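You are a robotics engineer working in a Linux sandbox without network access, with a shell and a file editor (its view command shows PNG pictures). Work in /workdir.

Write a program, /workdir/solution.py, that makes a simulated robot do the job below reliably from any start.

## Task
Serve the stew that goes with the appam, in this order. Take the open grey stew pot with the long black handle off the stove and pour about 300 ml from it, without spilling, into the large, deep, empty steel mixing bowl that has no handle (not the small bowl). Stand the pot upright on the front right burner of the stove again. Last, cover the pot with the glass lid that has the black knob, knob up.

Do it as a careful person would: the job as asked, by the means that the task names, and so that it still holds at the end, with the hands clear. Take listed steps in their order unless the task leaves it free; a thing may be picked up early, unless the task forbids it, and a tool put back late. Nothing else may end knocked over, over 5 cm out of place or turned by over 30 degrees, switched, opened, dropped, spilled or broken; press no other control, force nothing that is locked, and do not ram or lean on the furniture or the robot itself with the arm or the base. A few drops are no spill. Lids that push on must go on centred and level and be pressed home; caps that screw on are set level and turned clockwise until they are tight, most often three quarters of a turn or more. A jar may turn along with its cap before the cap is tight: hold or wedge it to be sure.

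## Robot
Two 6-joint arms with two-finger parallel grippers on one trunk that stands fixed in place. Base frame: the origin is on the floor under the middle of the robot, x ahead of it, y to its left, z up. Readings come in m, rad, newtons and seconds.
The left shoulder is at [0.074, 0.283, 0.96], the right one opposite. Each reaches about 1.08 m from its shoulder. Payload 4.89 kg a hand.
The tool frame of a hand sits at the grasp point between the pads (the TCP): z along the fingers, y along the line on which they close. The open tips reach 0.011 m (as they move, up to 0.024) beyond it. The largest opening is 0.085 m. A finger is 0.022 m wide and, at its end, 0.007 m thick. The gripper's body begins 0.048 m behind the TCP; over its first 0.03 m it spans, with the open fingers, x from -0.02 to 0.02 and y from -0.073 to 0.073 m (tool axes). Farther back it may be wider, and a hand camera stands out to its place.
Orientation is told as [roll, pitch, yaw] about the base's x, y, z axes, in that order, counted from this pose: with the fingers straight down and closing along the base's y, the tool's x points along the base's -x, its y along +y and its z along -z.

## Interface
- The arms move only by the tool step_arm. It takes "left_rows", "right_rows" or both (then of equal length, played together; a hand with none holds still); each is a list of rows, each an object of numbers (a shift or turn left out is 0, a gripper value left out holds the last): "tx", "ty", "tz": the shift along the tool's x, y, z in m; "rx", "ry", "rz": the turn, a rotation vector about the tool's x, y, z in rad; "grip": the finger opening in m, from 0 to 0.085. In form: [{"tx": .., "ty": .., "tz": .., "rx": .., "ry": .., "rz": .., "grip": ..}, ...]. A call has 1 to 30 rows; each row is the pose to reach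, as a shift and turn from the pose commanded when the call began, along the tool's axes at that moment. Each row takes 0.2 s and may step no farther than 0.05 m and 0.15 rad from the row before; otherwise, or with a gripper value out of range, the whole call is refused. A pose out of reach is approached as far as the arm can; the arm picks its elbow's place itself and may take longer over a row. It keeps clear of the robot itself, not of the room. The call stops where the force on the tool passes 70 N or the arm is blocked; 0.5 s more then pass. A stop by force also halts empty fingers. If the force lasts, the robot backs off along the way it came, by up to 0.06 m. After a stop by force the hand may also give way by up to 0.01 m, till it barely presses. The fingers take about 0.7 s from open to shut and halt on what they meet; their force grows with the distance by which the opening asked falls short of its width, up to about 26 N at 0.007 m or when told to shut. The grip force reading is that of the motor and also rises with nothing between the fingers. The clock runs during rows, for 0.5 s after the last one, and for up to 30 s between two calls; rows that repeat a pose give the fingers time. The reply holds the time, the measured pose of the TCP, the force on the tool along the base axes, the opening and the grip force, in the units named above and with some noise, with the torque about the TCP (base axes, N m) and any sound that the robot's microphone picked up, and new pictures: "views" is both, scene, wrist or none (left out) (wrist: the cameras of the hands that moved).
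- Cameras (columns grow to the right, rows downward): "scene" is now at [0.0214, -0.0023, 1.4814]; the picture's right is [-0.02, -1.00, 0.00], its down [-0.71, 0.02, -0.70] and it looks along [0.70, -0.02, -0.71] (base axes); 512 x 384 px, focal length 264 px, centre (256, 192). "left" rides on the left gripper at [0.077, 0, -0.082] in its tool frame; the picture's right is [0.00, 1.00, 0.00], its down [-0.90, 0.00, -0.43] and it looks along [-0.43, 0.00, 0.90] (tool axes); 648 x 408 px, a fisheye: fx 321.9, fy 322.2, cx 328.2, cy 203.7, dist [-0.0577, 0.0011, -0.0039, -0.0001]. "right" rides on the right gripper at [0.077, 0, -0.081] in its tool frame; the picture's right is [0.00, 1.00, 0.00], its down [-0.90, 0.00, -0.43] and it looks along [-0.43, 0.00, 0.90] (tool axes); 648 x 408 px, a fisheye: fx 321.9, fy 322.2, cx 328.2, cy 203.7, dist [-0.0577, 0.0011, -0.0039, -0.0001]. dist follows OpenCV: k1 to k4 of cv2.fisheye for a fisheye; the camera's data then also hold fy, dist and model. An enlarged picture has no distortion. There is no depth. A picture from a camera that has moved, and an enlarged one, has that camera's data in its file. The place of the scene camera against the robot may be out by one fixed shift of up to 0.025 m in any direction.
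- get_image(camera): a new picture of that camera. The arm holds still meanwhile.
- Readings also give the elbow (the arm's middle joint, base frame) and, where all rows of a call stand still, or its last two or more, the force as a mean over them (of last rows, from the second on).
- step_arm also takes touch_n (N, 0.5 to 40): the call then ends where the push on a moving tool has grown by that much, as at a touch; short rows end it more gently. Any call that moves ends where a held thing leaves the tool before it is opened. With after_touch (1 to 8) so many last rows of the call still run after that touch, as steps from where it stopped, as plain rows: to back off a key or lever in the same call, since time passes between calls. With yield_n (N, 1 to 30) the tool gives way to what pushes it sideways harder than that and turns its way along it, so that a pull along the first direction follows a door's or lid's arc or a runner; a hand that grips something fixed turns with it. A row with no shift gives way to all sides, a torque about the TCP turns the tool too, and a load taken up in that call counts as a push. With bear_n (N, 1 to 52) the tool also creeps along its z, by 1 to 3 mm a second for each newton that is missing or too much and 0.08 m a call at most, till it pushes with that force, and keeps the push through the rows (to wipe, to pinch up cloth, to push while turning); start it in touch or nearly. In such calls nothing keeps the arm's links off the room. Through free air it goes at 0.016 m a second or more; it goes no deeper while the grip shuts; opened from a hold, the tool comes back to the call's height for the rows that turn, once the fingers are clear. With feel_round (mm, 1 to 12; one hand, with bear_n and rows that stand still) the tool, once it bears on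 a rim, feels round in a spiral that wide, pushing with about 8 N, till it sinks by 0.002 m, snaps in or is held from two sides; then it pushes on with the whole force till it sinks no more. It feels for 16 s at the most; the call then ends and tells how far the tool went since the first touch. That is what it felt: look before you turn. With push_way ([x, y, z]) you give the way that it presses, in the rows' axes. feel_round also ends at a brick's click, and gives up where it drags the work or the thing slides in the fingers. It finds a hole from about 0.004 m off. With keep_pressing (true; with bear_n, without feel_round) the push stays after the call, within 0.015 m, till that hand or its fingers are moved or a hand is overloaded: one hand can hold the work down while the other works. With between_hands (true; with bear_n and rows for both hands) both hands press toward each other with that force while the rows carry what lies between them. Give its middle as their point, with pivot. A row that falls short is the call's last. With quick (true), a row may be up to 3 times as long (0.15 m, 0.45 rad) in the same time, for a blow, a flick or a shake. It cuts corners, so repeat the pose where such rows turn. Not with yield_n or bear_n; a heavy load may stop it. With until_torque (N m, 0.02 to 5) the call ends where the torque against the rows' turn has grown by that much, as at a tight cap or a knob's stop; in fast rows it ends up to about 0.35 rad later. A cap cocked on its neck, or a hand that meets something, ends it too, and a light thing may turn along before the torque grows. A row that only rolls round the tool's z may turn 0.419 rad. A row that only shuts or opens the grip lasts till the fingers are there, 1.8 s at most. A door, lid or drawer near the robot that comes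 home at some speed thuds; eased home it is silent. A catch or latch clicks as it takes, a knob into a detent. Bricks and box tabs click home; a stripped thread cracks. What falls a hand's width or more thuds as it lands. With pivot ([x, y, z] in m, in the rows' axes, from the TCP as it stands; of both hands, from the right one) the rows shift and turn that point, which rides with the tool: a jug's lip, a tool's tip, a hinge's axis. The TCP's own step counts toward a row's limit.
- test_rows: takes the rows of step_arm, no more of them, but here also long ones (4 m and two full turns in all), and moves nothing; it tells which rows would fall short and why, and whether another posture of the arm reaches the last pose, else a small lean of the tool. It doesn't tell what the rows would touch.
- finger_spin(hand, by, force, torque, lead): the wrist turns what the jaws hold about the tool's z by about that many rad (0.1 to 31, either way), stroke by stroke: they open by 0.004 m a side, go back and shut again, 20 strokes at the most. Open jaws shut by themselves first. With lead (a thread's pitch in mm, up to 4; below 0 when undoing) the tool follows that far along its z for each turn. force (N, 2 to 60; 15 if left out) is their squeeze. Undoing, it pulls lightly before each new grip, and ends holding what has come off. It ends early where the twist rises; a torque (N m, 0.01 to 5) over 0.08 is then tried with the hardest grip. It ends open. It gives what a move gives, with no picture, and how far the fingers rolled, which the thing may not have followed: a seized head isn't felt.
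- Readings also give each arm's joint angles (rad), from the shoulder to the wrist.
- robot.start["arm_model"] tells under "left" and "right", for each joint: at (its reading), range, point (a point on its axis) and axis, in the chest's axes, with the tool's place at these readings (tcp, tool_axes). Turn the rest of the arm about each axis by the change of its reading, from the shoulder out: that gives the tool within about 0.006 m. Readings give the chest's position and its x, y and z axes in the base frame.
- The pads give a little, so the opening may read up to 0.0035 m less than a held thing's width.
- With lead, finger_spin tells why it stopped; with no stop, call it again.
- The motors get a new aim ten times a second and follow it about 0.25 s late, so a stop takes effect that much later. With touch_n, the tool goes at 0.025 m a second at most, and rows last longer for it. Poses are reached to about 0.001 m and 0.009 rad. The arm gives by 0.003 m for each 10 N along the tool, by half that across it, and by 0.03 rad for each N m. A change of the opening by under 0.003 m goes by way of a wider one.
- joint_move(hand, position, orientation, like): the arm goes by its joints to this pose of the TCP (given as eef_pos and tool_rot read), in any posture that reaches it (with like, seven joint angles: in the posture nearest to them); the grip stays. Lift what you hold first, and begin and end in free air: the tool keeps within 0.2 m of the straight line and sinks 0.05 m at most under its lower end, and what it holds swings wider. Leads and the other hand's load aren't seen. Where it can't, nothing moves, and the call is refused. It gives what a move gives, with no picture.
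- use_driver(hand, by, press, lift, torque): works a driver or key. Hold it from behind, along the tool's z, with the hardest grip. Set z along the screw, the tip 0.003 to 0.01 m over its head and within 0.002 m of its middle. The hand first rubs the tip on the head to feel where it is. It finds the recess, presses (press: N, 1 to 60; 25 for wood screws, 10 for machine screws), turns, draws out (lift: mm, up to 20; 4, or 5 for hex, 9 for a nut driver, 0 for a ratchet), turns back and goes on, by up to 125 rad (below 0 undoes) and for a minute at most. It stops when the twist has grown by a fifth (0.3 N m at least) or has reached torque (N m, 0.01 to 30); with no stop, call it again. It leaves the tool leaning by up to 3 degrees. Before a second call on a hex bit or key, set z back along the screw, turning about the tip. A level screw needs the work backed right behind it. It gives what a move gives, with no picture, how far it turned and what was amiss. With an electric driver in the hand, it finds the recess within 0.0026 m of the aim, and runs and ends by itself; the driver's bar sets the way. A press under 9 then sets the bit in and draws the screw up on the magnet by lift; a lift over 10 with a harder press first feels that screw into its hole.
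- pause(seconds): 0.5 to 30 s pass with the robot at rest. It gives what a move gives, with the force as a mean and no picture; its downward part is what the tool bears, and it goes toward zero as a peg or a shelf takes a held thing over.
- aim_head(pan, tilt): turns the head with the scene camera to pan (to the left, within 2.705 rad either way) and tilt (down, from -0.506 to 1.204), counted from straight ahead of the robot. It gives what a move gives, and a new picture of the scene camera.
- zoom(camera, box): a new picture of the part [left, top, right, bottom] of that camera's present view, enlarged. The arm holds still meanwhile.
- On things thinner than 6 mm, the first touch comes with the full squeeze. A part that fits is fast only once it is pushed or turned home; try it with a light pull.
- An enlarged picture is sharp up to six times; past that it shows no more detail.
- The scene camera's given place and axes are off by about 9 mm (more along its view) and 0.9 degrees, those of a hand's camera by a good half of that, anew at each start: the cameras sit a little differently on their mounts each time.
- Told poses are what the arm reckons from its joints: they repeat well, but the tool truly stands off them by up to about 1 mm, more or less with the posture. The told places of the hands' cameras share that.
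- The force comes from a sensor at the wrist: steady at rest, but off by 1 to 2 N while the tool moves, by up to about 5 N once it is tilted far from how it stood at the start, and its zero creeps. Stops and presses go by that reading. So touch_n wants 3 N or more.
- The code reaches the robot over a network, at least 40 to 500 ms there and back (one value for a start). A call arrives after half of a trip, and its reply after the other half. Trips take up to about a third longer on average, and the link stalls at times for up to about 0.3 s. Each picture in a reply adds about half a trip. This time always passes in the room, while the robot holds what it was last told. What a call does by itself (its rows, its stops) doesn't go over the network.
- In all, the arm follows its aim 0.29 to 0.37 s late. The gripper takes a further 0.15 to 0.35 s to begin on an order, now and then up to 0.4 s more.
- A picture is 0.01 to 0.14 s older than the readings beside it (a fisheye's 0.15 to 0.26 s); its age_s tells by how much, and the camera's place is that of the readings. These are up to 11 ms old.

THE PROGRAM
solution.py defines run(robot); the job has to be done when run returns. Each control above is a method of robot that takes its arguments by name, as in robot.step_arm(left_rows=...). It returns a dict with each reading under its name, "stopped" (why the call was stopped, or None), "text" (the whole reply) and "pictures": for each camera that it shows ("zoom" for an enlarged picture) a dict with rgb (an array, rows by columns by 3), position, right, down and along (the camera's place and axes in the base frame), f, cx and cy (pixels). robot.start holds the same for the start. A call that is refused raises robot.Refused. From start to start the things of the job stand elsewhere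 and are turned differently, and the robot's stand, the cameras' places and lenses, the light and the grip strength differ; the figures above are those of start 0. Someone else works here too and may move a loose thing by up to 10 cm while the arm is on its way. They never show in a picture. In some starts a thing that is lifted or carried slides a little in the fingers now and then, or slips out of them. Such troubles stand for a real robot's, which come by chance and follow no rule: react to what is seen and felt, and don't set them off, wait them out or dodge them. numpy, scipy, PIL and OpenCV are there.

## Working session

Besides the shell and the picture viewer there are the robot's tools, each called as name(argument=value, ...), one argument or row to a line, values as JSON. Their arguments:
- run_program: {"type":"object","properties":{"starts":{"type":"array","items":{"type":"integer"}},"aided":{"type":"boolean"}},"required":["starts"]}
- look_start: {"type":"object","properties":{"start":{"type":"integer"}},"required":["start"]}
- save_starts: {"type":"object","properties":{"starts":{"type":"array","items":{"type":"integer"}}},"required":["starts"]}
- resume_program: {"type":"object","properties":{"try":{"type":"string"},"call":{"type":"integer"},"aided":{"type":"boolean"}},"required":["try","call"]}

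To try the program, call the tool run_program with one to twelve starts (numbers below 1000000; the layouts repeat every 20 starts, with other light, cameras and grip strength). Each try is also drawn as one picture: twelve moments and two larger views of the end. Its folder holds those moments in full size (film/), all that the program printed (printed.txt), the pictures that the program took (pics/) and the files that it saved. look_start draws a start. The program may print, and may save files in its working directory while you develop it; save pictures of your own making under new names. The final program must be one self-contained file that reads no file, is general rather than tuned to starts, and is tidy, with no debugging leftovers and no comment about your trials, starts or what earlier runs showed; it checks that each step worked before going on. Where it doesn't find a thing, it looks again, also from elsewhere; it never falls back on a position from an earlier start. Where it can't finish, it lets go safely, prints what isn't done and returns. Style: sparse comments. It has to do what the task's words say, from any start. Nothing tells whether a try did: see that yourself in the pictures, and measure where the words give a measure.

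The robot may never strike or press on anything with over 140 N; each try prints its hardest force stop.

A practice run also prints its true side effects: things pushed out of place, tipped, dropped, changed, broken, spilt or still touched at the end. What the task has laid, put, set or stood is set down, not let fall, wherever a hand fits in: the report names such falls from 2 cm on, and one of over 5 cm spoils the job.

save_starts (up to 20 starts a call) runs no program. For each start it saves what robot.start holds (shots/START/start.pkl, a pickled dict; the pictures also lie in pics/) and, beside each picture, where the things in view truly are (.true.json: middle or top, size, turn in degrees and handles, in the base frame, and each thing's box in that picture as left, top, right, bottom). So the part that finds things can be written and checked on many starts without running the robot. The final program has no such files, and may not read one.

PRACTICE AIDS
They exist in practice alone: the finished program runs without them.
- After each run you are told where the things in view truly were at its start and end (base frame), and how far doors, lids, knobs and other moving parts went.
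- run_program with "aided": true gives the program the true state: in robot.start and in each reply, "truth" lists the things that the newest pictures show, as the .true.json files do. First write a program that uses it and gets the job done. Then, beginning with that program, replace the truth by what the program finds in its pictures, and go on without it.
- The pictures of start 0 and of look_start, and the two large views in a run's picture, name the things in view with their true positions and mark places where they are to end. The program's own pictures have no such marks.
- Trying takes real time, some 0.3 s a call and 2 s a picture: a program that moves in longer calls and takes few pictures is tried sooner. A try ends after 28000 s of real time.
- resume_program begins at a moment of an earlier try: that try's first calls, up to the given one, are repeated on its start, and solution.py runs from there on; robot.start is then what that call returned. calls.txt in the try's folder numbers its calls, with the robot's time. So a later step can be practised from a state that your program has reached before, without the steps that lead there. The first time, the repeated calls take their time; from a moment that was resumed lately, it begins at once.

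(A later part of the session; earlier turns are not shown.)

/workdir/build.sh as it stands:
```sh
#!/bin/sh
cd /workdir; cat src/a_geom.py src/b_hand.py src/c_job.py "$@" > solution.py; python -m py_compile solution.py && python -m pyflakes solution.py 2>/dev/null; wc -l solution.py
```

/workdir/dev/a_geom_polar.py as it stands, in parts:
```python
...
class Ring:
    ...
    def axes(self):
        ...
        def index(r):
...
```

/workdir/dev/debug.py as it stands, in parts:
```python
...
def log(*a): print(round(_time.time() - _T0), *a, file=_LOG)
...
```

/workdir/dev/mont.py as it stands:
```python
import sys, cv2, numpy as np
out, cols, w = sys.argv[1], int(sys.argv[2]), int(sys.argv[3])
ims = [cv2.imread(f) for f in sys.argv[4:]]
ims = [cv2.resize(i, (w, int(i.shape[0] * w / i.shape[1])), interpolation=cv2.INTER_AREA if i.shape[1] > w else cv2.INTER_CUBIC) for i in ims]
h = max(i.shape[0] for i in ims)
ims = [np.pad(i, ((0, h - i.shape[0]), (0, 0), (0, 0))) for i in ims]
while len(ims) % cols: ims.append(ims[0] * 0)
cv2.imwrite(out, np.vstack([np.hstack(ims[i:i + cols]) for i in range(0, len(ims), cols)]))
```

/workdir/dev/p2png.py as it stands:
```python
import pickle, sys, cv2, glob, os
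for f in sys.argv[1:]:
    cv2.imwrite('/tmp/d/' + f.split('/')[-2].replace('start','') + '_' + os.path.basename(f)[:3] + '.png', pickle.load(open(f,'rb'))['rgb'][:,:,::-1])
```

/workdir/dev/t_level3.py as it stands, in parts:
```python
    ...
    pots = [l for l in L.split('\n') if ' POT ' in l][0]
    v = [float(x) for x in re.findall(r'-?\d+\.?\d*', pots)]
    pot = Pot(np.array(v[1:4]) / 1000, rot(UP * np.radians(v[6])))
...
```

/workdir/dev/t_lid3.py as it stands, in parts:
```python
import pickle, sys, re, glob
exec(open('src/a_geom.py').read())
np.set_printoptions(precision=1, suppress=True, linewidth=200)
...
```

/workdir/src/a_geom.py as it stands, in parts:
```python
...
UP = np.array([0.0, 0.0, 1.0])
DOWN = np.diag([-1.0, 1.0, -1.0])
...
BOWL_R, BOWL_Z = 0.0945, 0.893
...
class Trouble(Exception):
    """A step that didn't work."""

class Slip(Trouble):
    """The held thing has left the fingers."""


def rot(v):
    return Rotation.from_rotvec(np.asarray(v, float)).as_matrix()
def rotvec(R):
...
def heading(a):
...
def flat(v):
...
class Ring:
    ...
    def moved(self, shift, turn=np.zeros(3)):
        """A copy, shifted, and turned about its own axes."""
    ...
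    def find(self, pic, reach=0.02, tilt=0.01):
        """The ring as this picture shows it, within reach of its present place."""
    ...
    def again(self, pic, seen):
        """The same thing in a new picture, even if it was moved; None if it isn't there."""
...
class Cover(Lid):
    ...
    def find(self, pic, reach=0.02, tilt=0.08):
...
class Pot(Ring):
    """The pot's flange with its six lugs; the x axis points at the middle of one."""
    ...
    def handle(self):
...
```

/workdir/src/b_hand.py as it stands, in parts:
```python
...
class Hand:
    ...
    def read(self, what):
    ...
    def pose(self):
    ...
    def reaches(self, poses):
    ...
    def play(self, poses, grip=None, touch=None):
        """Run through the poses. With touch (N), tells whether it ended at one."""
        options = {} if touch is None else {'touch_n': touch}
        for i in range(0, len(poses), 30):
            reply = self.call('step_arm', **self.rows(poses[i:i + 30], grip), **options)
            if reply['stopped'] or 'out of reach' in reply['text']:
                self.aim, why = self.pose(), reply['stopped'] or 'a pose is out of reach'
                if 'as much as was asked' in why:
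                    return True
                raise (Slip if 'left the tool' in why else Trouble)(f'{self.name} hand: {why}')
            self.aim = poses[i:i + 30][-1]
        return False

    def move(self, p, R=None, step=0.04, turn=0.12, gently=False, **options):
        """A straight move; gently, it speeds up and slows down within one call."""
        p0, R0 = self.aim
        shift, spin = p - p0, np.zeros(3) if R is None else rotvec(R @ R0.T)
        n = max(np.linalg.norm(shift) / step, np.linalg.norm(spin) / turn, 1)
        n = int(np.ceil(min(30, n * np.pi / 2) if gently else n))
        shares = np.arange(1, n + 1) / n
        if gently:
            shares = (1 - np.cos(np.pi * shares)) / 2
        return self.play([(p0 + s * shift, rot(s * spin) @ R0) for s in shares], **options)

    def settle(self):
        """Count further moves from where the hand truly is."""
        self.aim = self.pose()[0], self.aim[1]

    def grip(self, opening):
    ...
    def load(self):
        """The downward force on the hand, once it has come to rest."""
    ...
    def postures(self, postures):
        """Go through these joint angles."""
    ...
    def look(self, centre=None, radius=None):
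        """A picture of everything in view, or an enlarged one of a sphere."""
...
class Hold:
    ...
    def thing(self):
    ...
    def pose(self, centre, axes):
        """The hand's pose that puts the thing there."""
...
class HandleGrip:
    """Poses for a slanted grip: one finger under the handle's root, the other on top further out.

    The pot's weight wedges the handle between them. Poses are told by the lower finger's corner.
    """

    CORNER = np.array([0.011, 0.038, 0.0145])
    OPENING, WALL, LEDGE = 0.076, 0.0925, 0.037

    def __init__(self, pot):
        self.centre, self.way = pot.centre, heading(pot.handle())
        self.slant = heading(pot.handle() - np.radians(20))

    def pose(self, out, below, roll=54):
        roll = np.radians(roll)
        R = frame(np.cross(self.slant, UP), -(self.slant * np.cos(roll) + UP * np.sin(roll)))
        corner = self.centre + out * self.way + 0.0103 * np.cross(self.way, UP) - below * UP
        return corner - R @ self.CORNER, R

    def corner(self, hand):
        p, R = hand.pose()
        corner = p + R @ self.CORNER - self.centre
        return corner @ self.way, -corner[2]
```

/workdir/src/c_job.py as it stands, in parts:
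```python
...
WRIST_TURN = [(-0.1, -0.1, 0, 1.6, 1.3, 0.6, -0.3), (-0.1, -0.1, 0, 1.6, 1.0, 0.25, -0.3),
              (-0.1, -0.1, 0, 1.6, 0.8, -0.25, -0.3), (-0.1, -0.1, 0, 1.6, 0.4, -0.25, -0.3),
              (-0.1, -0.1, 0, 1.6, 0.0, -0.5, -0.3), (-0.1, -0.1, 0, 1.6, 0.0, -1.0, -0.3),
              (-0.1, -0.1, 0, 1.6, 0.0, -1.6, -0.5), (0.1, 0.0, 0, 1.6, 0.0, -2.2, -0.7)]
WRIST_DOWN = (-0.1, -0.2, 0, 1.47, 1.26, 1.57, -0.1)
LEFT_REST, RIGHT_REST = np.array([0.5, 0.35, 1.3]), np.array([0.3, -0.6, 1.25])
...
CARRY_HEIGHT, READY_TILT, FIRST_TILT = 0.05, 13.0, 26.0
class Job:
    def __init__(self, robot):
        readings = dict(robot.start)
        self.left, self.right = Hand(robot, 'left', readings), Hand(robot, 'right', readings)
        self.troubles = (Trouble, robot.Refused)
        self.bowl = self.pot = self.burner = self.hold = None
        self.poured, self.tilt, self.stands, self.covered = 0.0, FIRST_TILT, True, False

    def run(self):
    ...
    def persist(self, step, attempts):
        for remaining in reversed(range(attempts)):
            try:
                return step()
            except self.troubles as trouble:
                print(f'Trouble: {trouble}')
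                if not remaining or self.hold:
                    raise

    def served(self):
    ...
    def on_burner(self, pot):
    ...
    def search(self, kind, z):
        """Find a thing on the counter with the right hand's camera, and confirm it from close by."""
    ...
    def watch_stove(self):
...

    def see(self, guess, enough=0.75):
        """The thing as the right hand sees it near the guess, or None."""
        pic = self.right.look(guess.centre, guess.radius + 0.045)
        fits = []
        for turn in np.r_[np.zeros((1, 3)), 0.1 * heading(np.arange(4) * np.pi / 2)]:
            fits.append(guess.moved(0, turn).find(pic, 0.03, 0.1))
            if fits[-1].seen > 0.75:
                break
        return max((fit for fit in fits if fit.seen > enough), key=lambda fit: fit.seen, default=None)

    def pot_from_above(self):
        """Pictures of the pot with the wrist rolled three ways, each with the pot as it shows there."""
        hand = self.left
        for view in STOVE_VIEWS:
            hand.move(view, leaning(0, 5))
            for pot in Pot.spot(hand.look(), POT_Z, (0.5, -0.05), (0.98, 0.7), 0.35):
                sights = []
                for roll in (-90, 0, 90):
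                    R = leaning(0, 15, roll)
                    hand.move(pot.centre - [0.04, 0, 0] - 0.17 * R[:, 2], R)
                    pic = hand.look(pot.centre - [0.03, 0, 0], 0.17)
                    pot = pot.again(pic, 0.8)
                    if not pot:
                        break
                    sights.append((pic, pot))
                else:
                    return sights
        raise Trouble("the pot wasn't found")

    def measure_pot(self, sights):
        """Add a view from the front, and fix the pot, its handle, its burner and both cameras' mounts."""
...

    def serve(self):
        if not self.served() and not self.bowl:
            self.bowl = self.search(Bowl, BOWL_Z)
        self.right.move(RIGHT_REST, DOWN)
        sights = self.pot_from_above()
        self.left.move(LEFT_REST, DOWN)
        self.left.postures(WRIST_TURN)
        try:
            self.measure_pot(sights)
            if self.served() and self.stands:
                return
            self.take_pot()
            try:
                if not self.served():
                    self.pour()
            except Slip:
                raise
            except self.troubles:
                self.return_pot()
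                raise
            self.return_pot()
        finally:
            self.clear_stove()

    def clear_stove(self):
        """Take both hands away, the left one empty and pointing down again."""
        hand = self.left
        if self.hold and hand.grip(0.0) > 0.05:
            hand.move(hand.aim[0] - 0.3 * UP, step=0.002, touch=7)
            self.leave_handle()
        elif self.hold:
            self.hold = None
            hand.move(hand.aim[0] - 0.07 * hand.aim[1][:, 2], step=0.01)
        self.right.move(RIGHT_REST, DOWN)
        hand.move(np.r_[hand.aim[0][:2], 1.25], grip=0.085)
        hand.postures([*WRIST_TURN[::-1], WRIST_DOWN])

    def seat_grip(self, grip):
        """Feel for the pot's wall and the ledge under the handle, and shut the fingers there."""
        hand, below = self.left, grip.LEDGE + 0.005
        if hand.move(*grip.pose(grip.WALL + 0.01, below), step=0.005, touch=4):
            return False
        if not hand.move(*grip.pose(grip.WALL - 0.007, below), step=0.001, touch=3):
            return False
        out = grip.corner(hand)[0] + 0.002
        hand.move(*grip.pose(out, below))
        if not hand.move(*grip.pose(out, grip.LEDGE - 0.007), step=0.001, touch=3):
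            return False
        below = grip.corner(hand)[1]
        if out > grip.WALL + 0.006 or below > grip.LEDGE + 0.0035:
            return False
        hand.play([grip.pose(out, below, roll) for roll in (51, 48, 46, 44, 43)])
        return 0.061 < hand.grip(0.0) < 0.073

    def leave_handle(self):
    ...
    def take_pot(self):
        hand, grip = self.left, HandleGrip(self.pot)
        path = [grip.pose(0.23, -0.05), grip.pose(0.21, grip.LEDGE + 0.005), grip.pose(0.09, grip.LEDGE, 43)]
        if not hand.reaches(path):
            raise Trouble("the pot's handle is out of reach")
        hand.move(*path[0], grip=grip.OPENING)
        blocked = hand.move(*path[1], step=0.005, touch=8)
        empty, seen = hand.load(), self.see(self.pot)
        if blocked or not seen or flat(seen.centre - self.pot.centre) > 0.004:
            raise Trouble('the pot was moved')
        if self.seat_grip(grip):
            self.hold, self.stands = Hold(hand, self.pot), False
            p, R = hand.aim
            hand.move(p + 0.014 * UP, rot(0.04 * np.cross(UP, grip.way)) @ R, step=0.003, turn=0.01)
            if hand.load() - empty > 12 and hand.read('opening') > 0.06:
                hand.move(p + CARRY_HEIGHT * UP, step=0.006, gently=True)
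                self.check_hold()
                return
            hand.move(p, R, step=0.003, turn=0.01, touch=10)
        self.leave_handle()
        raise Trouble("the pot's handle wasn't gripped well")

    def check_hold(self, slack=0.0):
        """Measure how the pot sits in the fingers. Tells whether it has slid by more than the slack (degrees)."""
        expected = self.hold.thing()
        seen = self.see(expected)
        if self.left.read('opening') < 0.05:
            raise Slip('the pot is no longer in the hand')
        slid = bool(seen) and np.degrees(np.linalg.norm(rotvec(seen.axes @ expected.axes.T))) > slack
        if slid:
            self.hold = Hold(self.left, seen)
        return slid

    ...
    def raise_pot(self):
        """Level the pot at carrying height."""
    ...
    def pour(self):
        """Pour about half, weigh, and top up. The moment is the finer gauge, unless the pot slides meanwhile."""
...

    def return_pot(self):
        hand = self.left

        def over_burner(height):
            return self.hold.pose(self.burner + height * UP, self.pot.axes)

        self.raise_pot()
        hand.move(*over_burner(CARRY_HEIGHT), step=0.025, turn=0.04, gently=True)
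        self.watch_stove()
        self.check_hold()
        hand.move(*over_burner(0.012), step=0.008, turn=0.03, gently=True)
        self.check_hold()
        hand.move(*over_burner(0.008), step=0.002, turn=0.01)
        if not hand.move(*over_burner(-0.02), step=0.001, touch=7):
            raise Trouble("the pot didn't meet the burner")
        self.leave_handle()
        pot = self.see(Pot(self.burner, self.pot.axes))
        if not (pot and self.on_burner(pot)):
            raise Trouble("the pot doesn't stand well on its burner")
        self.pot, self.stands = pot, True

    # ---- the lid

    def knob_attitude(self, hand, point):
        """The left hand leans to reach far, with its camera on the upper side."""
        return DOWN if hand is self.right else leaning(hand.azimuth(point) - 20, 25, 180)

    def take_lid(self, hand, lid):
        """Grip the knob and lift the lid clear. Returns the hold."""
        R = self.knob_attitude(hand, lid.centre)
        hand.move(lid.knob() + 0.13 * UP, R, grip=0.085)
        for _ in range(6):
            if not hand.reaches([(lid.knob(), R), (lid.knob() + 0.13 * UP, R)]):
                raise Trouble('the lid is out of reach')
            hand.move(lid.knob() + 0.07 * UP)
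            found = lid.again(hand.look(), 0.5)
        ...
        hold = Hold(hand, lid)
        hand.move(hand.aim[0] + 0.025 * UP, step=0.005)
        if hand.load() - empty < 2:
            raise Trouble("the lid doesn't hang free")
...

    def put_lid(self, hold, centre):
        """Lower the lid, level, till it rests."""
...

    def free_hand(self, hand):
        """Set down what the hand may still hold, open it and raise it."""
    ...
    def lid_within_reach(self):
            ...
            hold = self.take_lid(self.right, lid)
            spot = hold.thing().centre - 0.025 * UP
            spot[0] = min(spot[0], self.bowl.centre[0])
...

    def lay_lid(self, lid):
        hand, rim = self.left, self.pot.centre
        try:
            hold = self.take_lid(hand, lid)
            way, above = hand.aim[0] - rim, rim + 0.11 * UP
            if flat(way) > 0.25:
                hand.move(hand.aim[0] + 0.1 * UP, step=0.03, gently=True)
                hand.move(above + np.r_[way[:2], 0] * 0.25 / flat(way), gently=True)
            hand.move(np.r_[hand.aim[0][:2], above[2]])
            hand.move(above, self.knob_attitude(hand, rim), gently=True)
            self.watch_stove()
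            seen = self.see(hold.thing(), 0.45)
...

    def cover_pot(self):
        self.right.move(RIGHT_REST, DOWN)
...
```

View /tmp/d/m.png

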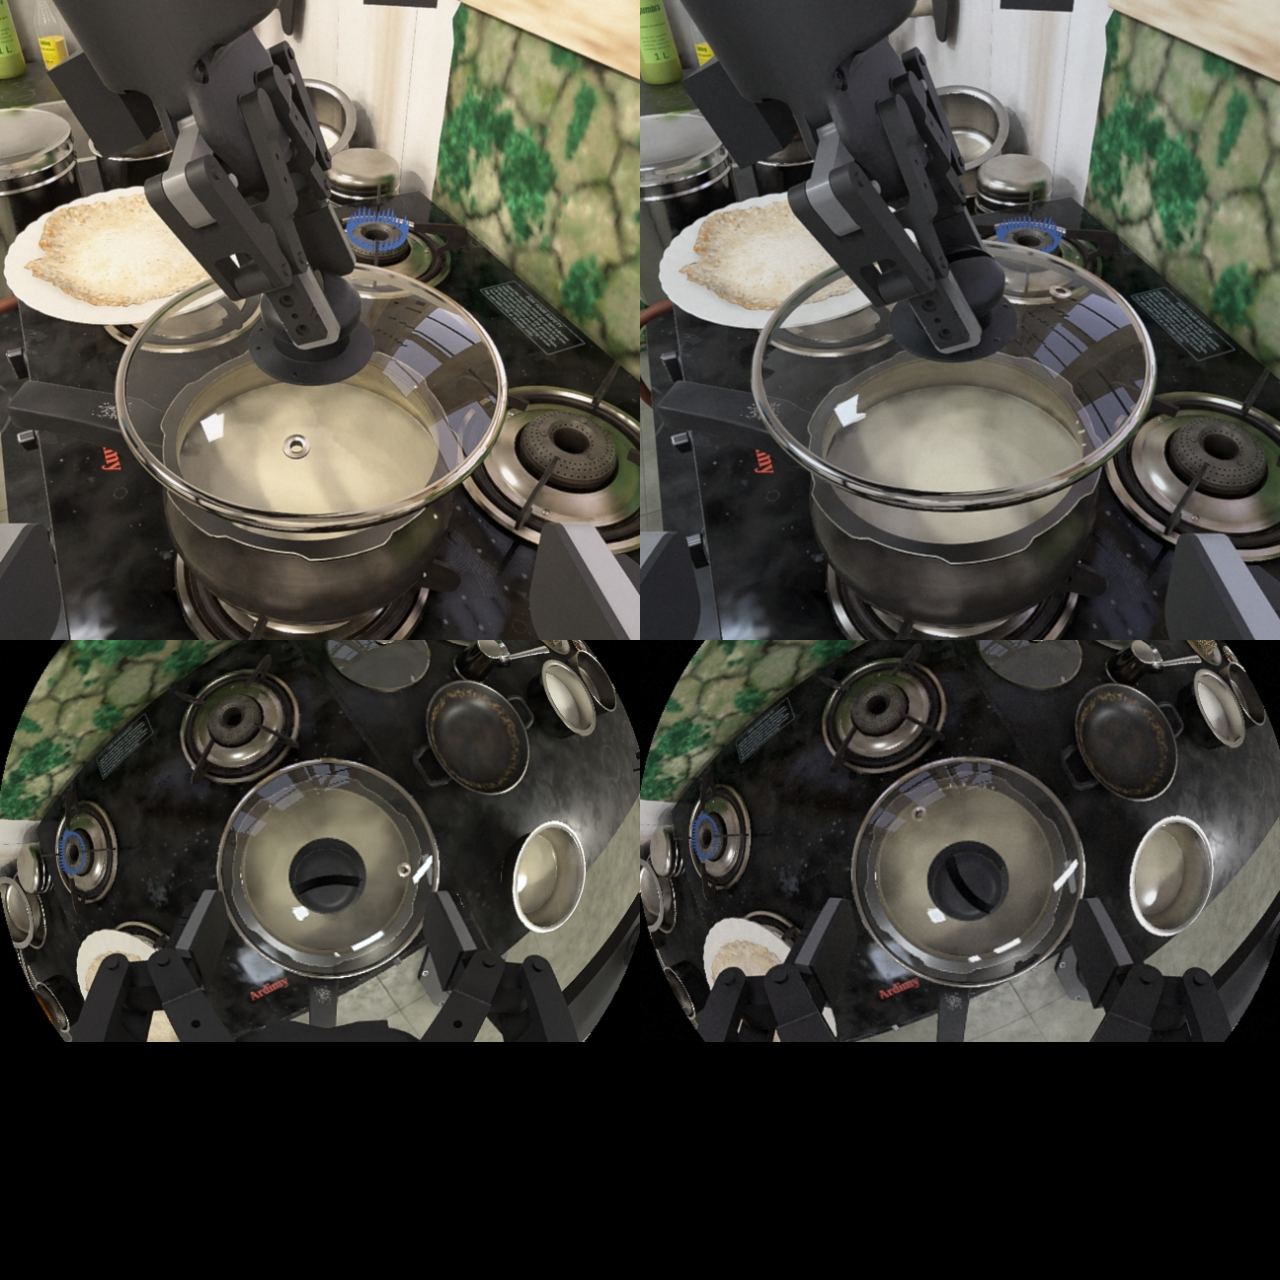

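```bash
cd /workdir && sed -n '/DONE return_pot/,$p' runs/021_start17/log.txt | grep -v '    find' | sed 's/ sag.*//; s/None //g; s/False //' | tr -s ' ' | cut -c1-170 | tail -42; cat runs/021_start17/printed.txt | tail -5
```

```text
599 play 9 right t194.9 p[ 613.6 -479.9 1027.1] F[-0.3 0.3 -0.1] M[-0.1 -0.1 0. ] open 85.2 ff 0
605 look p20_right
605 again Lid [ 607.3 -476.5 805.1] n[-0.2 0.2] yaw 0.0 seen 0.99
605 DONE search Lid [ 607.3 -476.5 805.1] n[-0.2 0.2] yaw 0.0 seen 0.99
606 reaches True
607 play 1 0.085 right t196.9 p[ 610.7 -476.3 1026.9] F[ 0. -0.3 -0.1] M[ 0.1 -0. -0. ] open 85.2 ff 0
608 play 3 right t198.3 p[ 611. -476.1 914.8] F[0.1 0.1 0.4] M[-0. -0. 0.] open 85.2 ff 0
610 look p21_right
611 again Lid [ 626.4 -523.2 805.6] n[-1.1 0.6] yaw 0.0 seen 0.92
612 play 2 right t200.2 p[ 609.9 -476.2 984.4] F[-0.1 -0.4 -0.4] M[ 0.1 -0. -0. ] open 85.2 ff 0
614 reaches True
615 play 2 0.085 right t201.7 p[ 628.4 -522.3 984.7] F[0.1 0.1 0.2] M[-0. 0. 0.] open 85.2 ff 0
616 play 2 right t202.9 p[ 629. -522.4 914.4] F[-0.1 0. 0.7] M[-0. -0. 0.] open 85.2 ff 0
618 look p22_right
619 again Lid [ 640.9 -556.2 805.9] n[-0.9 0.4] yaw 0.0 seen 0.94
620 play 2 right t204.9 p[ 628.5 -522.1 984.6] F[ 0.2 0.1 -0.3] M[-0. 0. 0.] open 85.2 ff 0
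620 reaches True
621 play 1 0.085 right t206.2 p[ 643.5 -555.4 984.6] F[-0.3 0.2 0.2] M[-0. -0.1 -0. ] open 85.2 ff 0
622 play 2 right t207.5 p[ 643.4 -555.5 914.9] F[-0.4 -0.2 0.3] M[ 0. -0.1 0. ] open 85.2 ff 0
624 look p23_right
625 again Lid [ 641.2 -556.2 805.3] n[-0.8 0.1] yaw 0.0 seen 1.00
626 play 2 right t209.4 p[ 644.7 -555.6 869.2] F[-0.4 0. 0.1] M[ 0. -0.1 0. ] open 85.2 ff 0
628 play 7 4 right t211.8 p[ 644.6 -555.5 844.3] F[-0.2 0.1 0.4] M[-0. -0. 0.] open 85.2 ff 0
632 play 2 0.0 right t214.4 p[ 644.7 -555.8 846.1] F[-1.3 -0.2 5.1] M[ 0.4 -0.1 0.2] open 49.2 ff 20
634 play 5 right t216.2 p[ 644.3 -555.8 863.6] F[-1. 1.1 -0.3] M[-0.3 0. -0.1] open 49.2 ff 21
634 DONE take_lid <<run_path>.Hold object at 0x7f41a81820f0>
640 play 23 right t221.7 p[ 582. -350.5 863.2] F[-1.2 -0.4 1.6] M[ 0.3 -0.1 0.2] open 48.8 ff 21
642 play 23 4 True right t223.0 p[ 581.8 -350.5 863.2] F[-0.2 0.6 0.1] M[-0.3 -0. -0. ] open 48.8 ff 20
645 play 2 0.085 right t224.8 p[ 581.8 -350.6 863.2] F[0.1 0.2 0.1] M[-0. 0. -0.] open 85.2 ff 0
647 play 6 right t226.8 p[ 581.1 -350.5 983.1] F[ 0. 0.2 -0.2] M[-0. -0. -0.] open 85.2 ff 0
647 DONE put_lid None
649 play 9 right t229.4 p[ 479.2 -252. 1269.6] F[ 0.1 -0.3 -0.1] M[ 0. -0. -0.] open 85.2 ff 0
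654 look p24_right
657 play 7 right t232.4 p[ 578.6 -354.8 1030.6] F[0. 0.4 0.5] M[-0.1 -0. 0. ] open 85.2 ff 0
660 look p25_right
661 again Lid [ 577.8 -352.2 804.9] n[-1.1 -0.3] yaw -0.0 seen 0.97
661 DONE search Lid [ 577.8 -352.2 804.9] n[-1.1 -0.3] yaw -0.0 seen 0.97
663 play 11 right t236.2 p[ 299. -601.9 1247.7] F[ 0.4 0. -0.1] M[ 0. 0. -0.] open 85.2 ff 0
665 reaches True
668 play RAISED Trouble('left hand: a pose is out of reach')
668 take_lid RAISED Trouble('left hand: a pose is out of reach')
668 cover_pot RAISED Trouble('left hand: a pose is out of reach')
poured about 346 ml
Stopped: left hand: a pose is out of reach. Not done: covering the pot.
```

```bash
cd /workdir && grep -n -B3 -A1 ' 79.7 s' runs/024_start27/calls.txt; cat > solution.py <<'EOF'
def run(robot):
    for g in (0.072, 0.068, 0.065, 0.062, 0.059, 0.056, 0.0, 0.059, 0.062):
        r = robot.step_arm(left_rows=[{'grip': g}] * 3)
        r = robot.pause(seconds=0.5)
        print(g, r['left_opening'], r['left_finger_force'], r['left_contact_force'], r['left_moment'])
EOF
```

```text
35-35 73.1 s step_arm
36-36 75.3 s step_arm
37-37 77.1 s step_arm
38:38 79.7 s step_arm
39-39 83.2 s step_arm
```

resume_program(
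  try="runs/024_start27",
  call=37,
)

```text
start 27: the program ran to its end; ended at 102 s after 18 calls; force stops 0; side effects: stew pot is still touched; picture: runs/025_start27/film.png
truly, at the start (base frame, m): stew pot middle [0.793, 0.254, 0.985], turned -90.0 degrees; steel mixing bowl middle [0.61, -0.057, 0.847], turned -42.0 degrees; large glass lid middle [0.631, -0.431, 0.829], turned 174.0 degrees
truly, at the end (base frame, m): stew pot middle [0.791, 0.258, 0.986], turned -93.0 degrees; steel mixing bowl middle [0.61, -0.057, 0.847], turned -42.0 degrees; large glass lid middle [0.631, -0.431, 0.829], turned 174.0 degrees; back right burner knob middle [0.666, 0.36, 0.854], turned to 0.0 degrees (shut 0.0, open 150.0); pan support middle [0.842, 0.25, 0.917], turned -44.0 degrees; front right burner knob middle [0.666, 0.24, 0.854], turned to 0.0 degrees (shut 0.0, open 150.0); back left burner knob middle [0.666, 0.49, 0.854], turned to 150.0 degrees (shut 0.0, open 150.0); fluted dinner plate middle [0.808, 0.621, 0.949], turned -90.0 degrees; pan support middle [0.842, 0.6, 0.916], turned -70.0 degrees; appam pancake middle [0.806, 0.625, 0.948]; front left burner knob middle [0.666, 0.61, 0.854], turned to 0.0 degrees (shut 0.0, open 150.0); pan support middle [1.077, 0.25, 0.916], turned -60.0 degrees; burner head middle [1.077, 0.25, 0.909], turned 0.0 degrees; appam pan middle [0.878, -0.085, 0.826], turned -90.0 degrees
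truly, parts that move: front right burner knob turns from 0 (shut) to 150 (open) degrees: 0 at the start, 0 to 0 on the way, 0 at the end; back right burner knob turns from 0 (shut) to 150 (open) degrees: 0 at the start, 0 to 0 on the way, 0 at the end; back left burner knob turns from 0 (shut) to 150 (open) degrees: 150 at the start, 150 to 150 on the way, 150 at the end; front left burner knob turns from 0 (shut) to 150 (open) degrees: 0 at the start, 0 to 0 on the way, 0 at the end
0.072 0.072 11.3 [-0.7, -2.6, -2.4] [0.76, 0.52, 0.04]
0.068 0.0703 12.3 [-1.5, -2.2, -3.4] [0.86, 0.72, 0.03]
0.065 0.0685 20.7 [-1.8, -3.0, -5.5] [1.19, 0.93, 0.03]
0.062 0.0659 21.3 [-1.1, -3.7, -10.8] [1.28, 1.32, 0.03]
0.059 0.0645 37.5 [-2.2, -1.7, -11.9] [1.38, 1.58, 0.03]
0.056 0.0645 36.5 [-1.9, -1.4, -12.3] [1.41, 1.53, 0.01]
0.0 0.0645 36.3 [-1.7, -1.7, -12.2] [1.4, 1.55, 0.05]
0.059 0.0645 36.8 [-1.6, -1.8, -11.9] [1.37, 1.57, 0.09]
0.062 0.0655 17.4 [-1.9, -1.9, -11.4] [1.38, 1.47, 0.0]
```

```bash
cd /workdir && grep -B7 'see Pot.*=> None' runs/024_start*/log.txt runs/022_start*/log.txt | grep -E 'find|see|look' | sed 's/seen 0.00//; s/runs.//; s/log.txt//' | tr -s ' ' | cut -c1-190; python dev/p2png.py runs/024_start23/p18_right.pkl runs/024_start23/p16_right.pkl runs/024_start27/p12_right.pkl runs/024_start22/p12_right.pkl; python dev/mont.py /tmp/d/m.png 2 560 /tmp/d/024_23_p18.png /tmp/d/024_23_p16.png /tmp/d/024_27_p12.png /tmp/d/024_22_p12.png
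```

```text
024_start23/-388 look p18_right
024_start23/-388 find Pot [ 510. 35.2 1027. ] n[ 7. -10.5] yaw 110.1 -> Pot [ 511.2 34.5 1029.6] n[ 6.9 -10. ] yaw 109.4 seen 0.71
024_start23/-388 find Pot [ 510. 35.2 1027. ] n[12.3 -8.5] yaw 110.1 -> Pot [ 509.2 19.6 1046.8] n[10.7 -7.8] yaw 110.3 seen 0.51
024_start23/-389 find Pot [ 510. 35.2 1027. ] n[ 5. -5.2] yaw 110.4 -> Pot [ 508.1 19.8 1042.3] n[ 6.1 -6.8] yaw 108.2 seen 0.56
024_start23/-389 find Pot [ 510. 35.2 1027. ] n[ 1.6 -12.5] yaw 110.1 -> Pot [ 513.8 51.1 1009.5] n[ 1. -11.6] yaw 108.3 seen 0.60
024_start23/-389 find Pot [ 510. 35.2 1027. ] n[ 8.9 -15.7] yaw 109.8 -> Pot [ 511.6 29. 1041.8] n[ 9.6 -14.9] yaw 110.6 seen 0.49
024_start23/:389 see Pot [ 510. 35.2 1027. ] n[ 7. -10.5] yaw 110.1 => None
024_start27/-234 look p12_right
024_start27/-234 find Pot [ 568.5 14.8 1080.5] n[0.5 0.9] yaw 110.0 -> Pot [ 564.9 34.1 1073.4] n[-1.1 0.9] yaw 106.2 seen 0.73
024_start27/-234 find Pot [ 568.5 14.8 1080.5] n[5.8 2.9] yaw 110.0 -> Pot [ 565.5 20.3 1082. ] n[5.3 2.9] yaw 84.4 seen 0.39
024_start27/-235 find Pot [ 568.5 14.8 1080.5] n[-1.5 6.3] yaw 110.1 -> Pot [ 566.4 15.7 1080. ] n[-1.3 6. ] yaw 103.8 seen 0.41
024_start27/-235 find Pot [ 568.5 14.8 1080.5] n[-4.9 -1.1] yaw 110.0 -> Pot [ 566.2 43.5 1065.7] n[-3.1 1.1] yaw 106.1 seen 0.45
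024_start27/-235 find Pot [ 568.5 14.8 1080.5] n[ 2.4 -4.5] yaw 109.9 -> Pot [ 562.5 12.3 1094.5] n[ 2.6 -2.2] yaw 109.1 seen 0.39
024_start27/:235 see Pot [ 568.5 14.8 1080.5] n[0.5 0.9] yaw 110.0 => None
```

View /tmp/d/m.png

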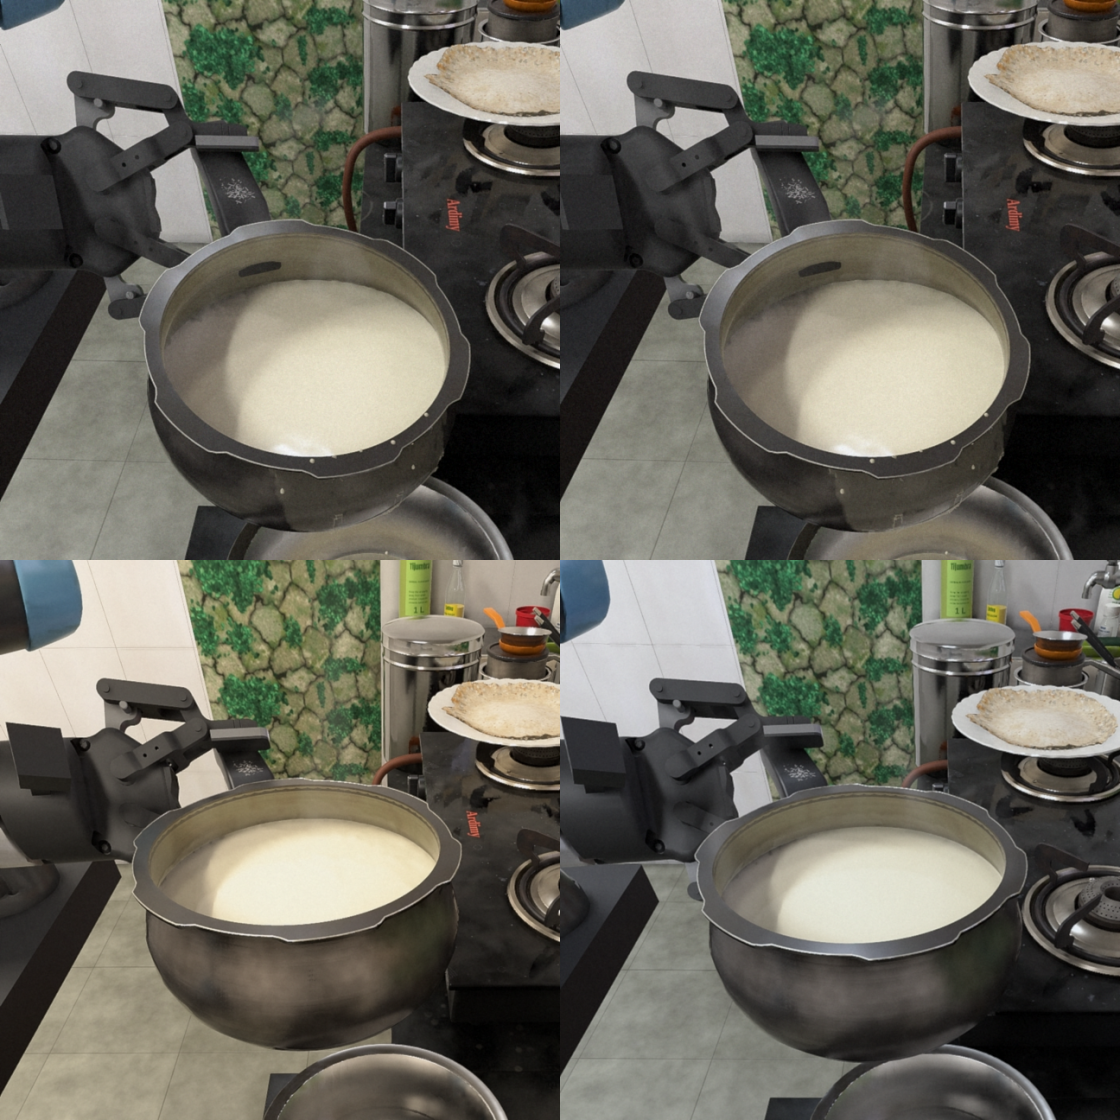

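```bash
cd /workdir && cat > dev/t_see.py <<'EOF'
import pickle, re, sys, glob, time
from multiprocessing import Pool
exec(open('src/a_geom.py').read())
np.set_printoptions(precision=1, suppress=True, linewidth=200)
def pot_of(v):
    n = np.radians(v[3:5]); z = np.r_[n, np.sqrt(1 - n @ n)]
    x = heading(np.radians(v[5])); x[2] = -(x[:2] @ z[:2]) / z[2]; x /= np.linalg.norm(x)
    return Pot(np.array(v[:3]) / 1000, np.array([x, np.cross(z, x), z]).T)
cases = []
for run in sorted(glob.glob('runs/02[24]_start*')):
    last = None
    for l in open(run + '/log.txt'):
        if ' look ' in l: last = l.split()[-1]
        if ' see Pot' in l:
            a, b = l.split('see Pot')[1].split('=>')
            v = [float(x) for x in re.findall(r'-?\d+\.?\d*', b if 'None' not in b else a)]
            cases.append((f'{run}/{last}.pkl', v, 'None' in b))
def old(guess, pic):
    fits = []
    for turn in np.r_[np.zeros((1, 3)), 0.1 * heading(np.arange(4) * np.pi / 2)]:
        fits.append(guess.moved(0, turn).find(pic, 0.03, 0.1))
        if fits[-1].seen > 0.75: break
    return max(fits, key=lambda f: f.seen)
def new(guess, pic):
    best = guess.find(pic, 0.03, 0.1)
    for turn in np.r_[np.zeros((1, 3)), 0.06 * heading(np.arange(4) * np.pi / 2), 0.12 * heading(np.arange(4) * np.pi / 2 + 0.8)]:
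        if best.seen > 0.88: break
        best = max(best, (guess if turn.any() else best).moved(0, turn).find(pic, 0.03, 0.1).find(pic, 0.008, 0.1), key=lambda f: f.seen)
    return best
def job(k):
    f, v, none = cases[k]; pic = pickle.load(open(f, 'rb')); true = pot_of(v); rng = np.random.default_rng(k)
    turn = np.zeros(3) if none else rng.normal(size=3) * np.radians(3.5)
    pivot = true.centre + 0.12 * heading(true.handle())
    g = Pot(pivot + rot(turn) @ (true.centre - pivot) + rng.normal(size=3) * 0.003 * (not none), rot(turn) @ true.axes)
    out = []
    for fn in (old, new):
        t = time.process_time(); r = fn(g, pic)
        out += [r.seen, np.linalg.norm(r.centre - true.centre) * 1000, np.degrees(np.linalg.norm(rotvec(r.axes @ true.axes.T))), time.process_time() - t]
    return [none, np.degrees(np.linalg.norm(turn))] + out
if __name__ == '__main__':
    R = np.array(Pool(8).map(job, range(len(cases))))
    np.set_printoptions(precision=2)
    for c, r in zip(cases, R):
        if r[2] < 0.85 or r[6] < 0.88 or r[8] > 1 or r[4] > 1: print(c[0][5:], r)
    print(len(R), 'old ok', ((R[:, 2] > 0.75) & (R[:, 4] < 1)).sum(), 'new ok', ((R[:, 6] > 0.75) & (R[:, 8] < 1)).sum(), R[:, 5].mean(), R[:, 9].mean(), R[:, 9].max())
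EOF
nproc; OMP_NUM_THREADS=1 OPENBLAS_NUM_THREADS=1 timeout 550 python dev/t_see.py
```

```text
2
022_start20/p10_right.pkl [0.   3.33 0.84 0.07 0.05 0.38 0.84 0.07 0.05 7.54]
022_start20/p12_right.pkl [0.   2.42 0.62 9.72 2.2  2.25 0.7  3.59 1.86 8.44]
022_start20/p15_right.pkl [ 0.   11.54  0.52 26.51  5.74  2.2   0.54 16.92  8.19  8.23]
022_start20/p22_right.pkl [ 0.    9.03  0.99  0.05  0.05  2.34  0.57 43.06  4.41  8.62]
022_start21/p16_right.pkl [0.   5.37 0.82 0.67 0.19 2.14 1.   0.04 0.04 4.5 ]
022_start21/p30_right.pkl [0.   4.49 0.66 0.69 0.41 2.24 1.   0.06 0.04 1.1 ]
022_start24/p09_right.pkl [ 0.   12.97  0.47  3.79  2.28  1.93  1.    0.08  0.04  1.21]
022_start24/p10_right.pkl [0.   6.93 0.85 0.05 0.02 0.38 0.85 0.05 0.02 8.24]
022_start28/p10_right.pkl [0.   7.9  0.89 0.05 0.07 2.21 0.67 3.02 2.93 8.59]
022_start28/p18_right.pkl [ 0.   13.17  0.44  5.4   8.56  2.42  0.56  4.41  4.42  8.99]
024_start22/p10_right.pkl [0.   6.98 0.84 0.03 0.05 1.3  0.84 0.03 0.05 8.24]
024_start22/p18_right.pkl [ 0.   10.03  0.88  0.07  0.06  0.38  0.88  0.07  0.06  7.53]
024_start22/p20_right.pkl [0.   4.12 0.71 3.3  3.25 2.29 0.72 3.18 3.1  8.74]
024_start23/p10_right.pkl [0.   6.08 0.84 0.03 0.07 2.19 0.84 0.03 0.06 8.71]
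024_start23/p12_right.pkl [ 0.    4.41  0.58 30.98  4.66  2.45  0.77 18.45  2.39  9.07]
024_start23/p18_right.pkl [1.   0.   0.77 2.85 1.09 0.46 0.99 2.74 1.28 1.16]
024_start27/p10_right.pkl [0.   5.3  0.69 2.22 2.51 2.54 0.82 0.04 0.06 8.9 ]
024_start27/p12_right.pkl [1.   0.   0.93 7.06 3.64 0.39 0.93 7.06 3.64 0.38]
024_start27/p21_right.pkl [ 0.   10.88  0.54 17.71  4.18  2.4   0.57 25.71  5.89  9.24]
024_start27/p22_right.pkl [ 0.    7.02  0.59 22.45  3.16  2.55  0.7   3.28 59.34  8.53]
024_start30/p10_right.pkl [ 0.    4.82  0.6  10.28  2.64  2.37  0.68 17.84  3.23  9.1 ]
024_start30/p12_right.pkl [ 0.    5.61  0.74 18.78  2.38  2.35  0.73 18.9   2.34  8.48]
024_start30/p16_right.pkl [ 0.   10.3   0.57  3.63  3.47  2.4   0.93  0.03  0.04  7.07]
024_start31/p10_right.pkl [ 0.    4.76  0.84  0.04  0.04  2.49  0.69 18.6   3.36  9.01]
024_start31/p16_right.pkl [0.   4.88 0.87 0.06 0.06 2.27 0.88 0.06 0.06 7.81]
024_start31/p19_right.pkl [0.   4.36 0.88 0.04 0.03 2.59 0.88 0.04 0.03 7.9 ]
024_start31/p20_right.pkl [ 0.    7.3   0.66 11.11  3.35  2.45  0.95  0.05  0.03  6.72]
024_start31/p22_right.pkl [0.   3.05 0.84 0.2  0.02 0.43 0.99 0.01 0.05 1.21]
024_start37/p12_right.pkl [ 0.    4.2   0.72 20.57  2.18  1.95  0.93  0.06  0.07  3.07]
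024_start37/p15_right.pkl [0.   8.03 0.88 0.04 0.04 1.34 0.88 0.04 0.04 7.77]
024_start37/p16_right.pkl [0.   5.34 0.87 0.04 0.05 2.1  0.87 0.04 0.04 6.19]
024_start37/p18_right.pkl [0.   9.98 0.56 8.11 4.11 2.27 0.87 0.06 0.07 8.42]
024_start37/p20_right.pkl [0.   6.29 0.6  8.93 2.73 2.05 0.97 0.06 0.04 5.9 ]
89 old ok 70 new ok 75 1.2605812502247187 3.49246522041573 9.236044318000001
```

```bash
cd /workdir && python - <<'EOF'
s = open('dev/t_see.py').read()
a, b = s.index('def new('), s.index('def job(')
s = s[:a] + '''def new(guess, pic):
    fits, pivot = [], guess.centre + 0.12 * heading(guess.handle())
    for k in range(16):
        turn = rot(0.04 * np.sqrt(k) * heading(2.4 * k))
        fits.append(Pot(pivot + turn @ (guess.centre - pivot), turn @ guess.axes).find(pic, 0.014, 0.1))
        if fits[-1].seen > 0.8: break
    return max(fits, key=lambda f: f.seen)
''' + s[b:]
s = s.replace('for fn in (old, new):', 'for fn in (lambda g, p: true, new):').replace('r[2] < 0.85 or r[6] < 0.88 or r[8] > 1 or r[4] > 1', 'r[6] < 0.82 or r[8] > 1').replace('Pool(8)', 'Pool(2)')
open('dev/t_see2.py', 'w').write(s)
EOF
OMP_NUM_THREADS=1 OPENBLAS_NUM_THREADS=1 timeout 550 python dev/t_see2.py
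```

```text
022_start20/p12_right.pkl [0.   2.42 0.   0.   0.   0.   0.73 2.9  1.91 5.95]
022_start24/p12_right.pkl [ 0.    6.14  0.    0.    0.    0.    0.78 18.41  2.2   5.37]
022_start28/p18_right.pkl [ 0.   13.17  0.    0.    0.    0.    0.48 21.71 11.58  5.63]
024_start22/p10_right.pkl [0.   6.98 0.   0.   0.   0.   0.69 2.66 2.61 5.42]
024_start22/p12_right.pkl [0.   2.7  0.   0.   0.   0.   0.73 2.55 2.2  4.94]
024_start22/p20_right.pkl [0.   4.12 0.   0.   0.   0.   0.61 8.56 2.79 4.74]
024_start23/p12_right.pkl [ 0.    4.41  0.    0.    0.    0.    0.67 13.42  2.23  5.85]
024_start23/p18_right.pkl [1.   0.   0.   0.   0.   0.   0.99 2.74 1.28 0.23]
024_start23/p22_right.pkl [ 0.    7.05  0.    0.    0.    0.    0.7  10.55  2.    5.19]
024_start27/p10_right.pkl [0.   5.3  0.   0.   0.   0.   0.82 0.04 0.06 3.29]
024_start27/p12_right.pkl [ 1.    0.    0.    0.    0.    0.    0.72 14.12  3.03  7.05]
024_start27/p21_right.pkl [ 0.   10.88  0.    0.    0.    0.    0.64  8.2   4.17  4.76]
024_start27/p22_right.pkl [0.   7.02 0.   0.   0.   0.   0.5  8.83 3.12 5.3 ]
024_start30/p21_right.pkl [0.   2.05 0.   0.   0.   0.   0.81 4.37 0.77 0.36]
024_start31/p10_right.pkl [ 0.    4.76  0.    0.    0.    0.    0.68 19.46  2.91  5.63]
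024_start31/p12_right.pkl [ 0.    1.86  0.    0.    0.    0.    0.73 17.16  2.41  5.67]
024_start37/p12_right.pkl [ 0.    4.2   0.    0.    0.    0.    0.71 20.7   2.13  4.33]
89 old ok 0 new ok 74 0.00018326751685324036 1.9425607944831471 7.045823923
```

```bash
cd /workdir && python - <<'EOF'
s = open('src/c_job.py').read()
def swap(a, b, new):
    global s
    i, j = s.index(a), s.index(b)
    s = s[:i] + new + s[j:]

s = s.replace('''        self.poured, self.tilt, self.stands, self.covered = 0.0, FIRST_TILT, True, False
''', '''        self.poured, self.tilt = 0.0, FIRST_TILT
        self.stands, self.covered, self.at_stove = True, False, False
''')
s = s.replace("if not remaining or self.hold:", "if not remaining or self.at_stove:")

swap('    def see(self', '    def pot_from_above(self', '''    def see(self, guess):
        """The pot as the right hand sees it near the guess, or None."""
        for turns in 0.07 * heading([[0, 1.6, 3.1, 4.7], [0.8, 2.4, 3.9, 5.5]]):
            pic = self.right.look(guess.centre, guess.radius + 0.045)
            for turn in (np.zeros(3), *turns):
                pot = guess.moved(0, turn).find(pic, 0.03, 0.1).find(pic, 0.008, 0.1)
                if pot.seen > 0.8:
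                    return pot
        return None

''')

swap('    def serve(self', '    def seat_grip(self', '''    def serve(self):
        if not self.served() and not self.bowl:
            self.bowl = self.search(Bowl, BOWL_Z)
        self.right.move(RIGHT_REST, DOWN)
        sights = self.pot_from_above()
        self.left.move(LEFT_REST, DOWN)
        self.at_stove = True
        self.left.postures(WRIST_TURN)
        try:
            self.measure_pot(sights)
            if not (self.served() and self.stands):
                self.take_pot()
            if not self.served():
                self.pour()
        finally:
            try:
                if self.hold:
                    self.return_pot()
            finally:
                self.clear_stove()

    def clear_stove(self):
        """Take both hands away, the left one empty and pointing down again."""
        hand = self.left
        if self.hold and self.holds_pot():
            hand.move(hand.aim[0] - 0.3 * UP, step=0.002, touch=7)
            self.leave_handle()
        elif self.hold:
            self.hold = None
            hand.move(hand.aim[0] - 0.07 * hand.aim[1][:, 2], step=0.01)
        self.right.move(RIGHT_REST, DOWN)
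        hand.move(np.r_[hand.aim[0][:2], 1.25], grip=0.085)
        hand.postures([*WRIST_TURN[::-1], WRIST_DOWN])
        self.at_stove = False

    def holds_pot(self):
        return self.left.grip(HandleGrip.SQUEEZE) > HandleGrip.SQUEEZE + 0.0015

''')
s = s.replace("        return 0.061 < hand.grip(0.0) < 0.073\n", "        return self.holds_pot() and hand.read('opening') < 0.073\n")
s = s.replace("if hand.load() - empty > 12 and hand.read('opening') > 0.06:", "if hand.load() - empty > 12:")
s = s.replace("""        if self.left.read('opening') < 0.05:
            raise Slip('the pot is no longer in the hand')
""", """        if not seen and not self.holds_pot():
            raise Trouble('the pot is no longer in the hand')
""")

swap('    def return_pot(self', '    # ---- the lid', '''    def over_burner(self, height):
        """The hand's pose with the pot this high over its burner, turned as it first stood if the arm allows."""
        for yaw in np.radians([0, -10, -20, 10]):
            axes = rot(UP * yaw) @ self.pot.axes
            path = [self.hold.pose(self.burner + z * UP, axes) for z in (height, -0.02)]
            if self.left.reaches(path):
                return path[0]
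        raise Trouble('the burner is out of reach')

    def return_pot(self):
        hand = self.left
        if not self.holds_pot():
            raise Trouble('the pot is no longer in the hand')
        self.raise_pot()
        hand.move(*self.over_burner(CARRY_HEIGHT), step=0.025, turn=0.04, gently=True)
        self.watch_stove()
        self.check_hold()
        hand.move(*self.over_burner(0.012), step=0.008, turn=0.03, gently=True)
        self.check_hold()
        hand.move(*self.over_burner(0.008), step=0.002, turn=0.02)
        if not hand.move(hand.aim[0] - 0.028 * UP, step=0.001, touch=7):
            raise Trouble("the pot didn't meet the burner")
        pot = self.hold.thing()
        self.leave_handle()
        pot = self.see(pot)
        if not (pot and self.on_burner(pot)):
            raise Trouble("the pot doesn't stand well on its burner")
        self.pot, self.stands = pot, True

''')

swap('    def put_lid(self', '    def free_hand(self', '''    def put_lid(self, hold, centre, via=()):
        """Carry the lid over the spot in one go, and lower it, level, till it rests."""
        hand, lid = hold.hand, hold.thing()
        turn = self.knob_attitude(hand, centre) @ self.knob_attitude(hand, lid.centre).T
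        level = turn @ rot(np.cross(lid.axes[:, 2], UP)) @ lid.axes
        hand.settle()
        hand.move(*hold.pose(centre + 0.04 * UP, level), via=via, gently=True)
        if not hand.move(hand.aim[0] - 0.065 * UP, step=0.003, touch=4):
            raise Trouble('the lid found no support')
        hand.grip(0.085)

''')
s = s.replace("""        hand.move(hand.aim[0] + 0.025 * UP, step=0.005)
        if hand.load() - empty < 2:""", """        hand.move(hand.aim[0] + 0.03 * UP, step=0.008)
        if hand.load() - empty < 2:""")
s = s.replace("spot = hold.thing().centre - 0.025 * UP", "spot = hold.thing().centre - 0.03 * UP")
swap('    def lay_lid(self', '    def cover_pot(self', '''    def lay_lid(self, lid):
        hand, rim = self.left, self.pot.centre
        try:
            hold = self.take_lid(hand, lid)
            start, way = hand.aim[0], (hand.aim[0] - rim) * [1, 1, 0]
            via = [start + 0.1 * UP, rim + 0.11 * UP + way * 0.25 / flat(way)] if flat(way) > 0.25 else []
            self.put_lid(hold, rim, via)
        finally:
            self.free_hand(hand)

''')
open('src/c_job.py', 'w').write(s)

s = open('src/b_hand.py').read()
swap('    def move(self', '    def settle(self', '''    def move(self, p, R=None, step=0.04, turn=0.12, via=(), gently=False, **options):
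        """A move in straight legs; gently, it speeds up and slows down, within one call if it can."""
        p0, R0 = self.aim
        points, spin = np.array([p0, *via, p]), np.zeros(3) if R is None else rotvec(R @ R0.T)
        marks = np.r_[0, np.linalg.norm(np.diff(points, axis=0), axis=1).cumsum()]
        n = max(marks[-1] / step, np.linalg.norm(spin) / turn, 1)
        n = int(np.ceil(max(min(30, n * np.pi / 2), marks[-1] / 0.031) if gently else n))
        shares = np.arange(1, n + 1) / n
        if gently:
            shares = (1 - np.cos(np.pi * shares)) / 2
        path = np.transpose([np.interp(shares * marks[-1], marks, axis) for axis in points.T])
        return self.play([(q, rot(share * spin) @ R0) for q, share in zip(path, shares)], **options)

''')
s = s.replace("raise (Slip if 'left the tool' in why else Trouble)(f'{self.name} hand: {why}')", "raise Trouble(f'{self.name} hand: {why}')")
s = s.replace('''    The pot's weight wedges the handle between them. Poses are told by the lower finger's corner.
''', '''    The pot's weight wedges the handle between them. They shut no further than SQUEEZE, or they
    would lever the pot round. Poses are told by the lower finger's corner.
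''')
s = s.replace("OPENING, WALL, LEDGE = 0.076, 0.0925, 0.037", "OPENING, SQUEEZE, WALL, LEDGE = 0.076, 0.06, 0.0925, 0.037")
open('src/b_hand.py', 'w').write(s)

s = open('src/a_geom.py').read()
s = s.replace('''class Slip(Trouble):
    """The held thing has left the fingers."""


''', '')
open('src/a_geom.py', 'w').write(s)
EOF
grep -n Slip src/*.py; ./build.sh dev/debug.py
```

```text
940 solution.py
```

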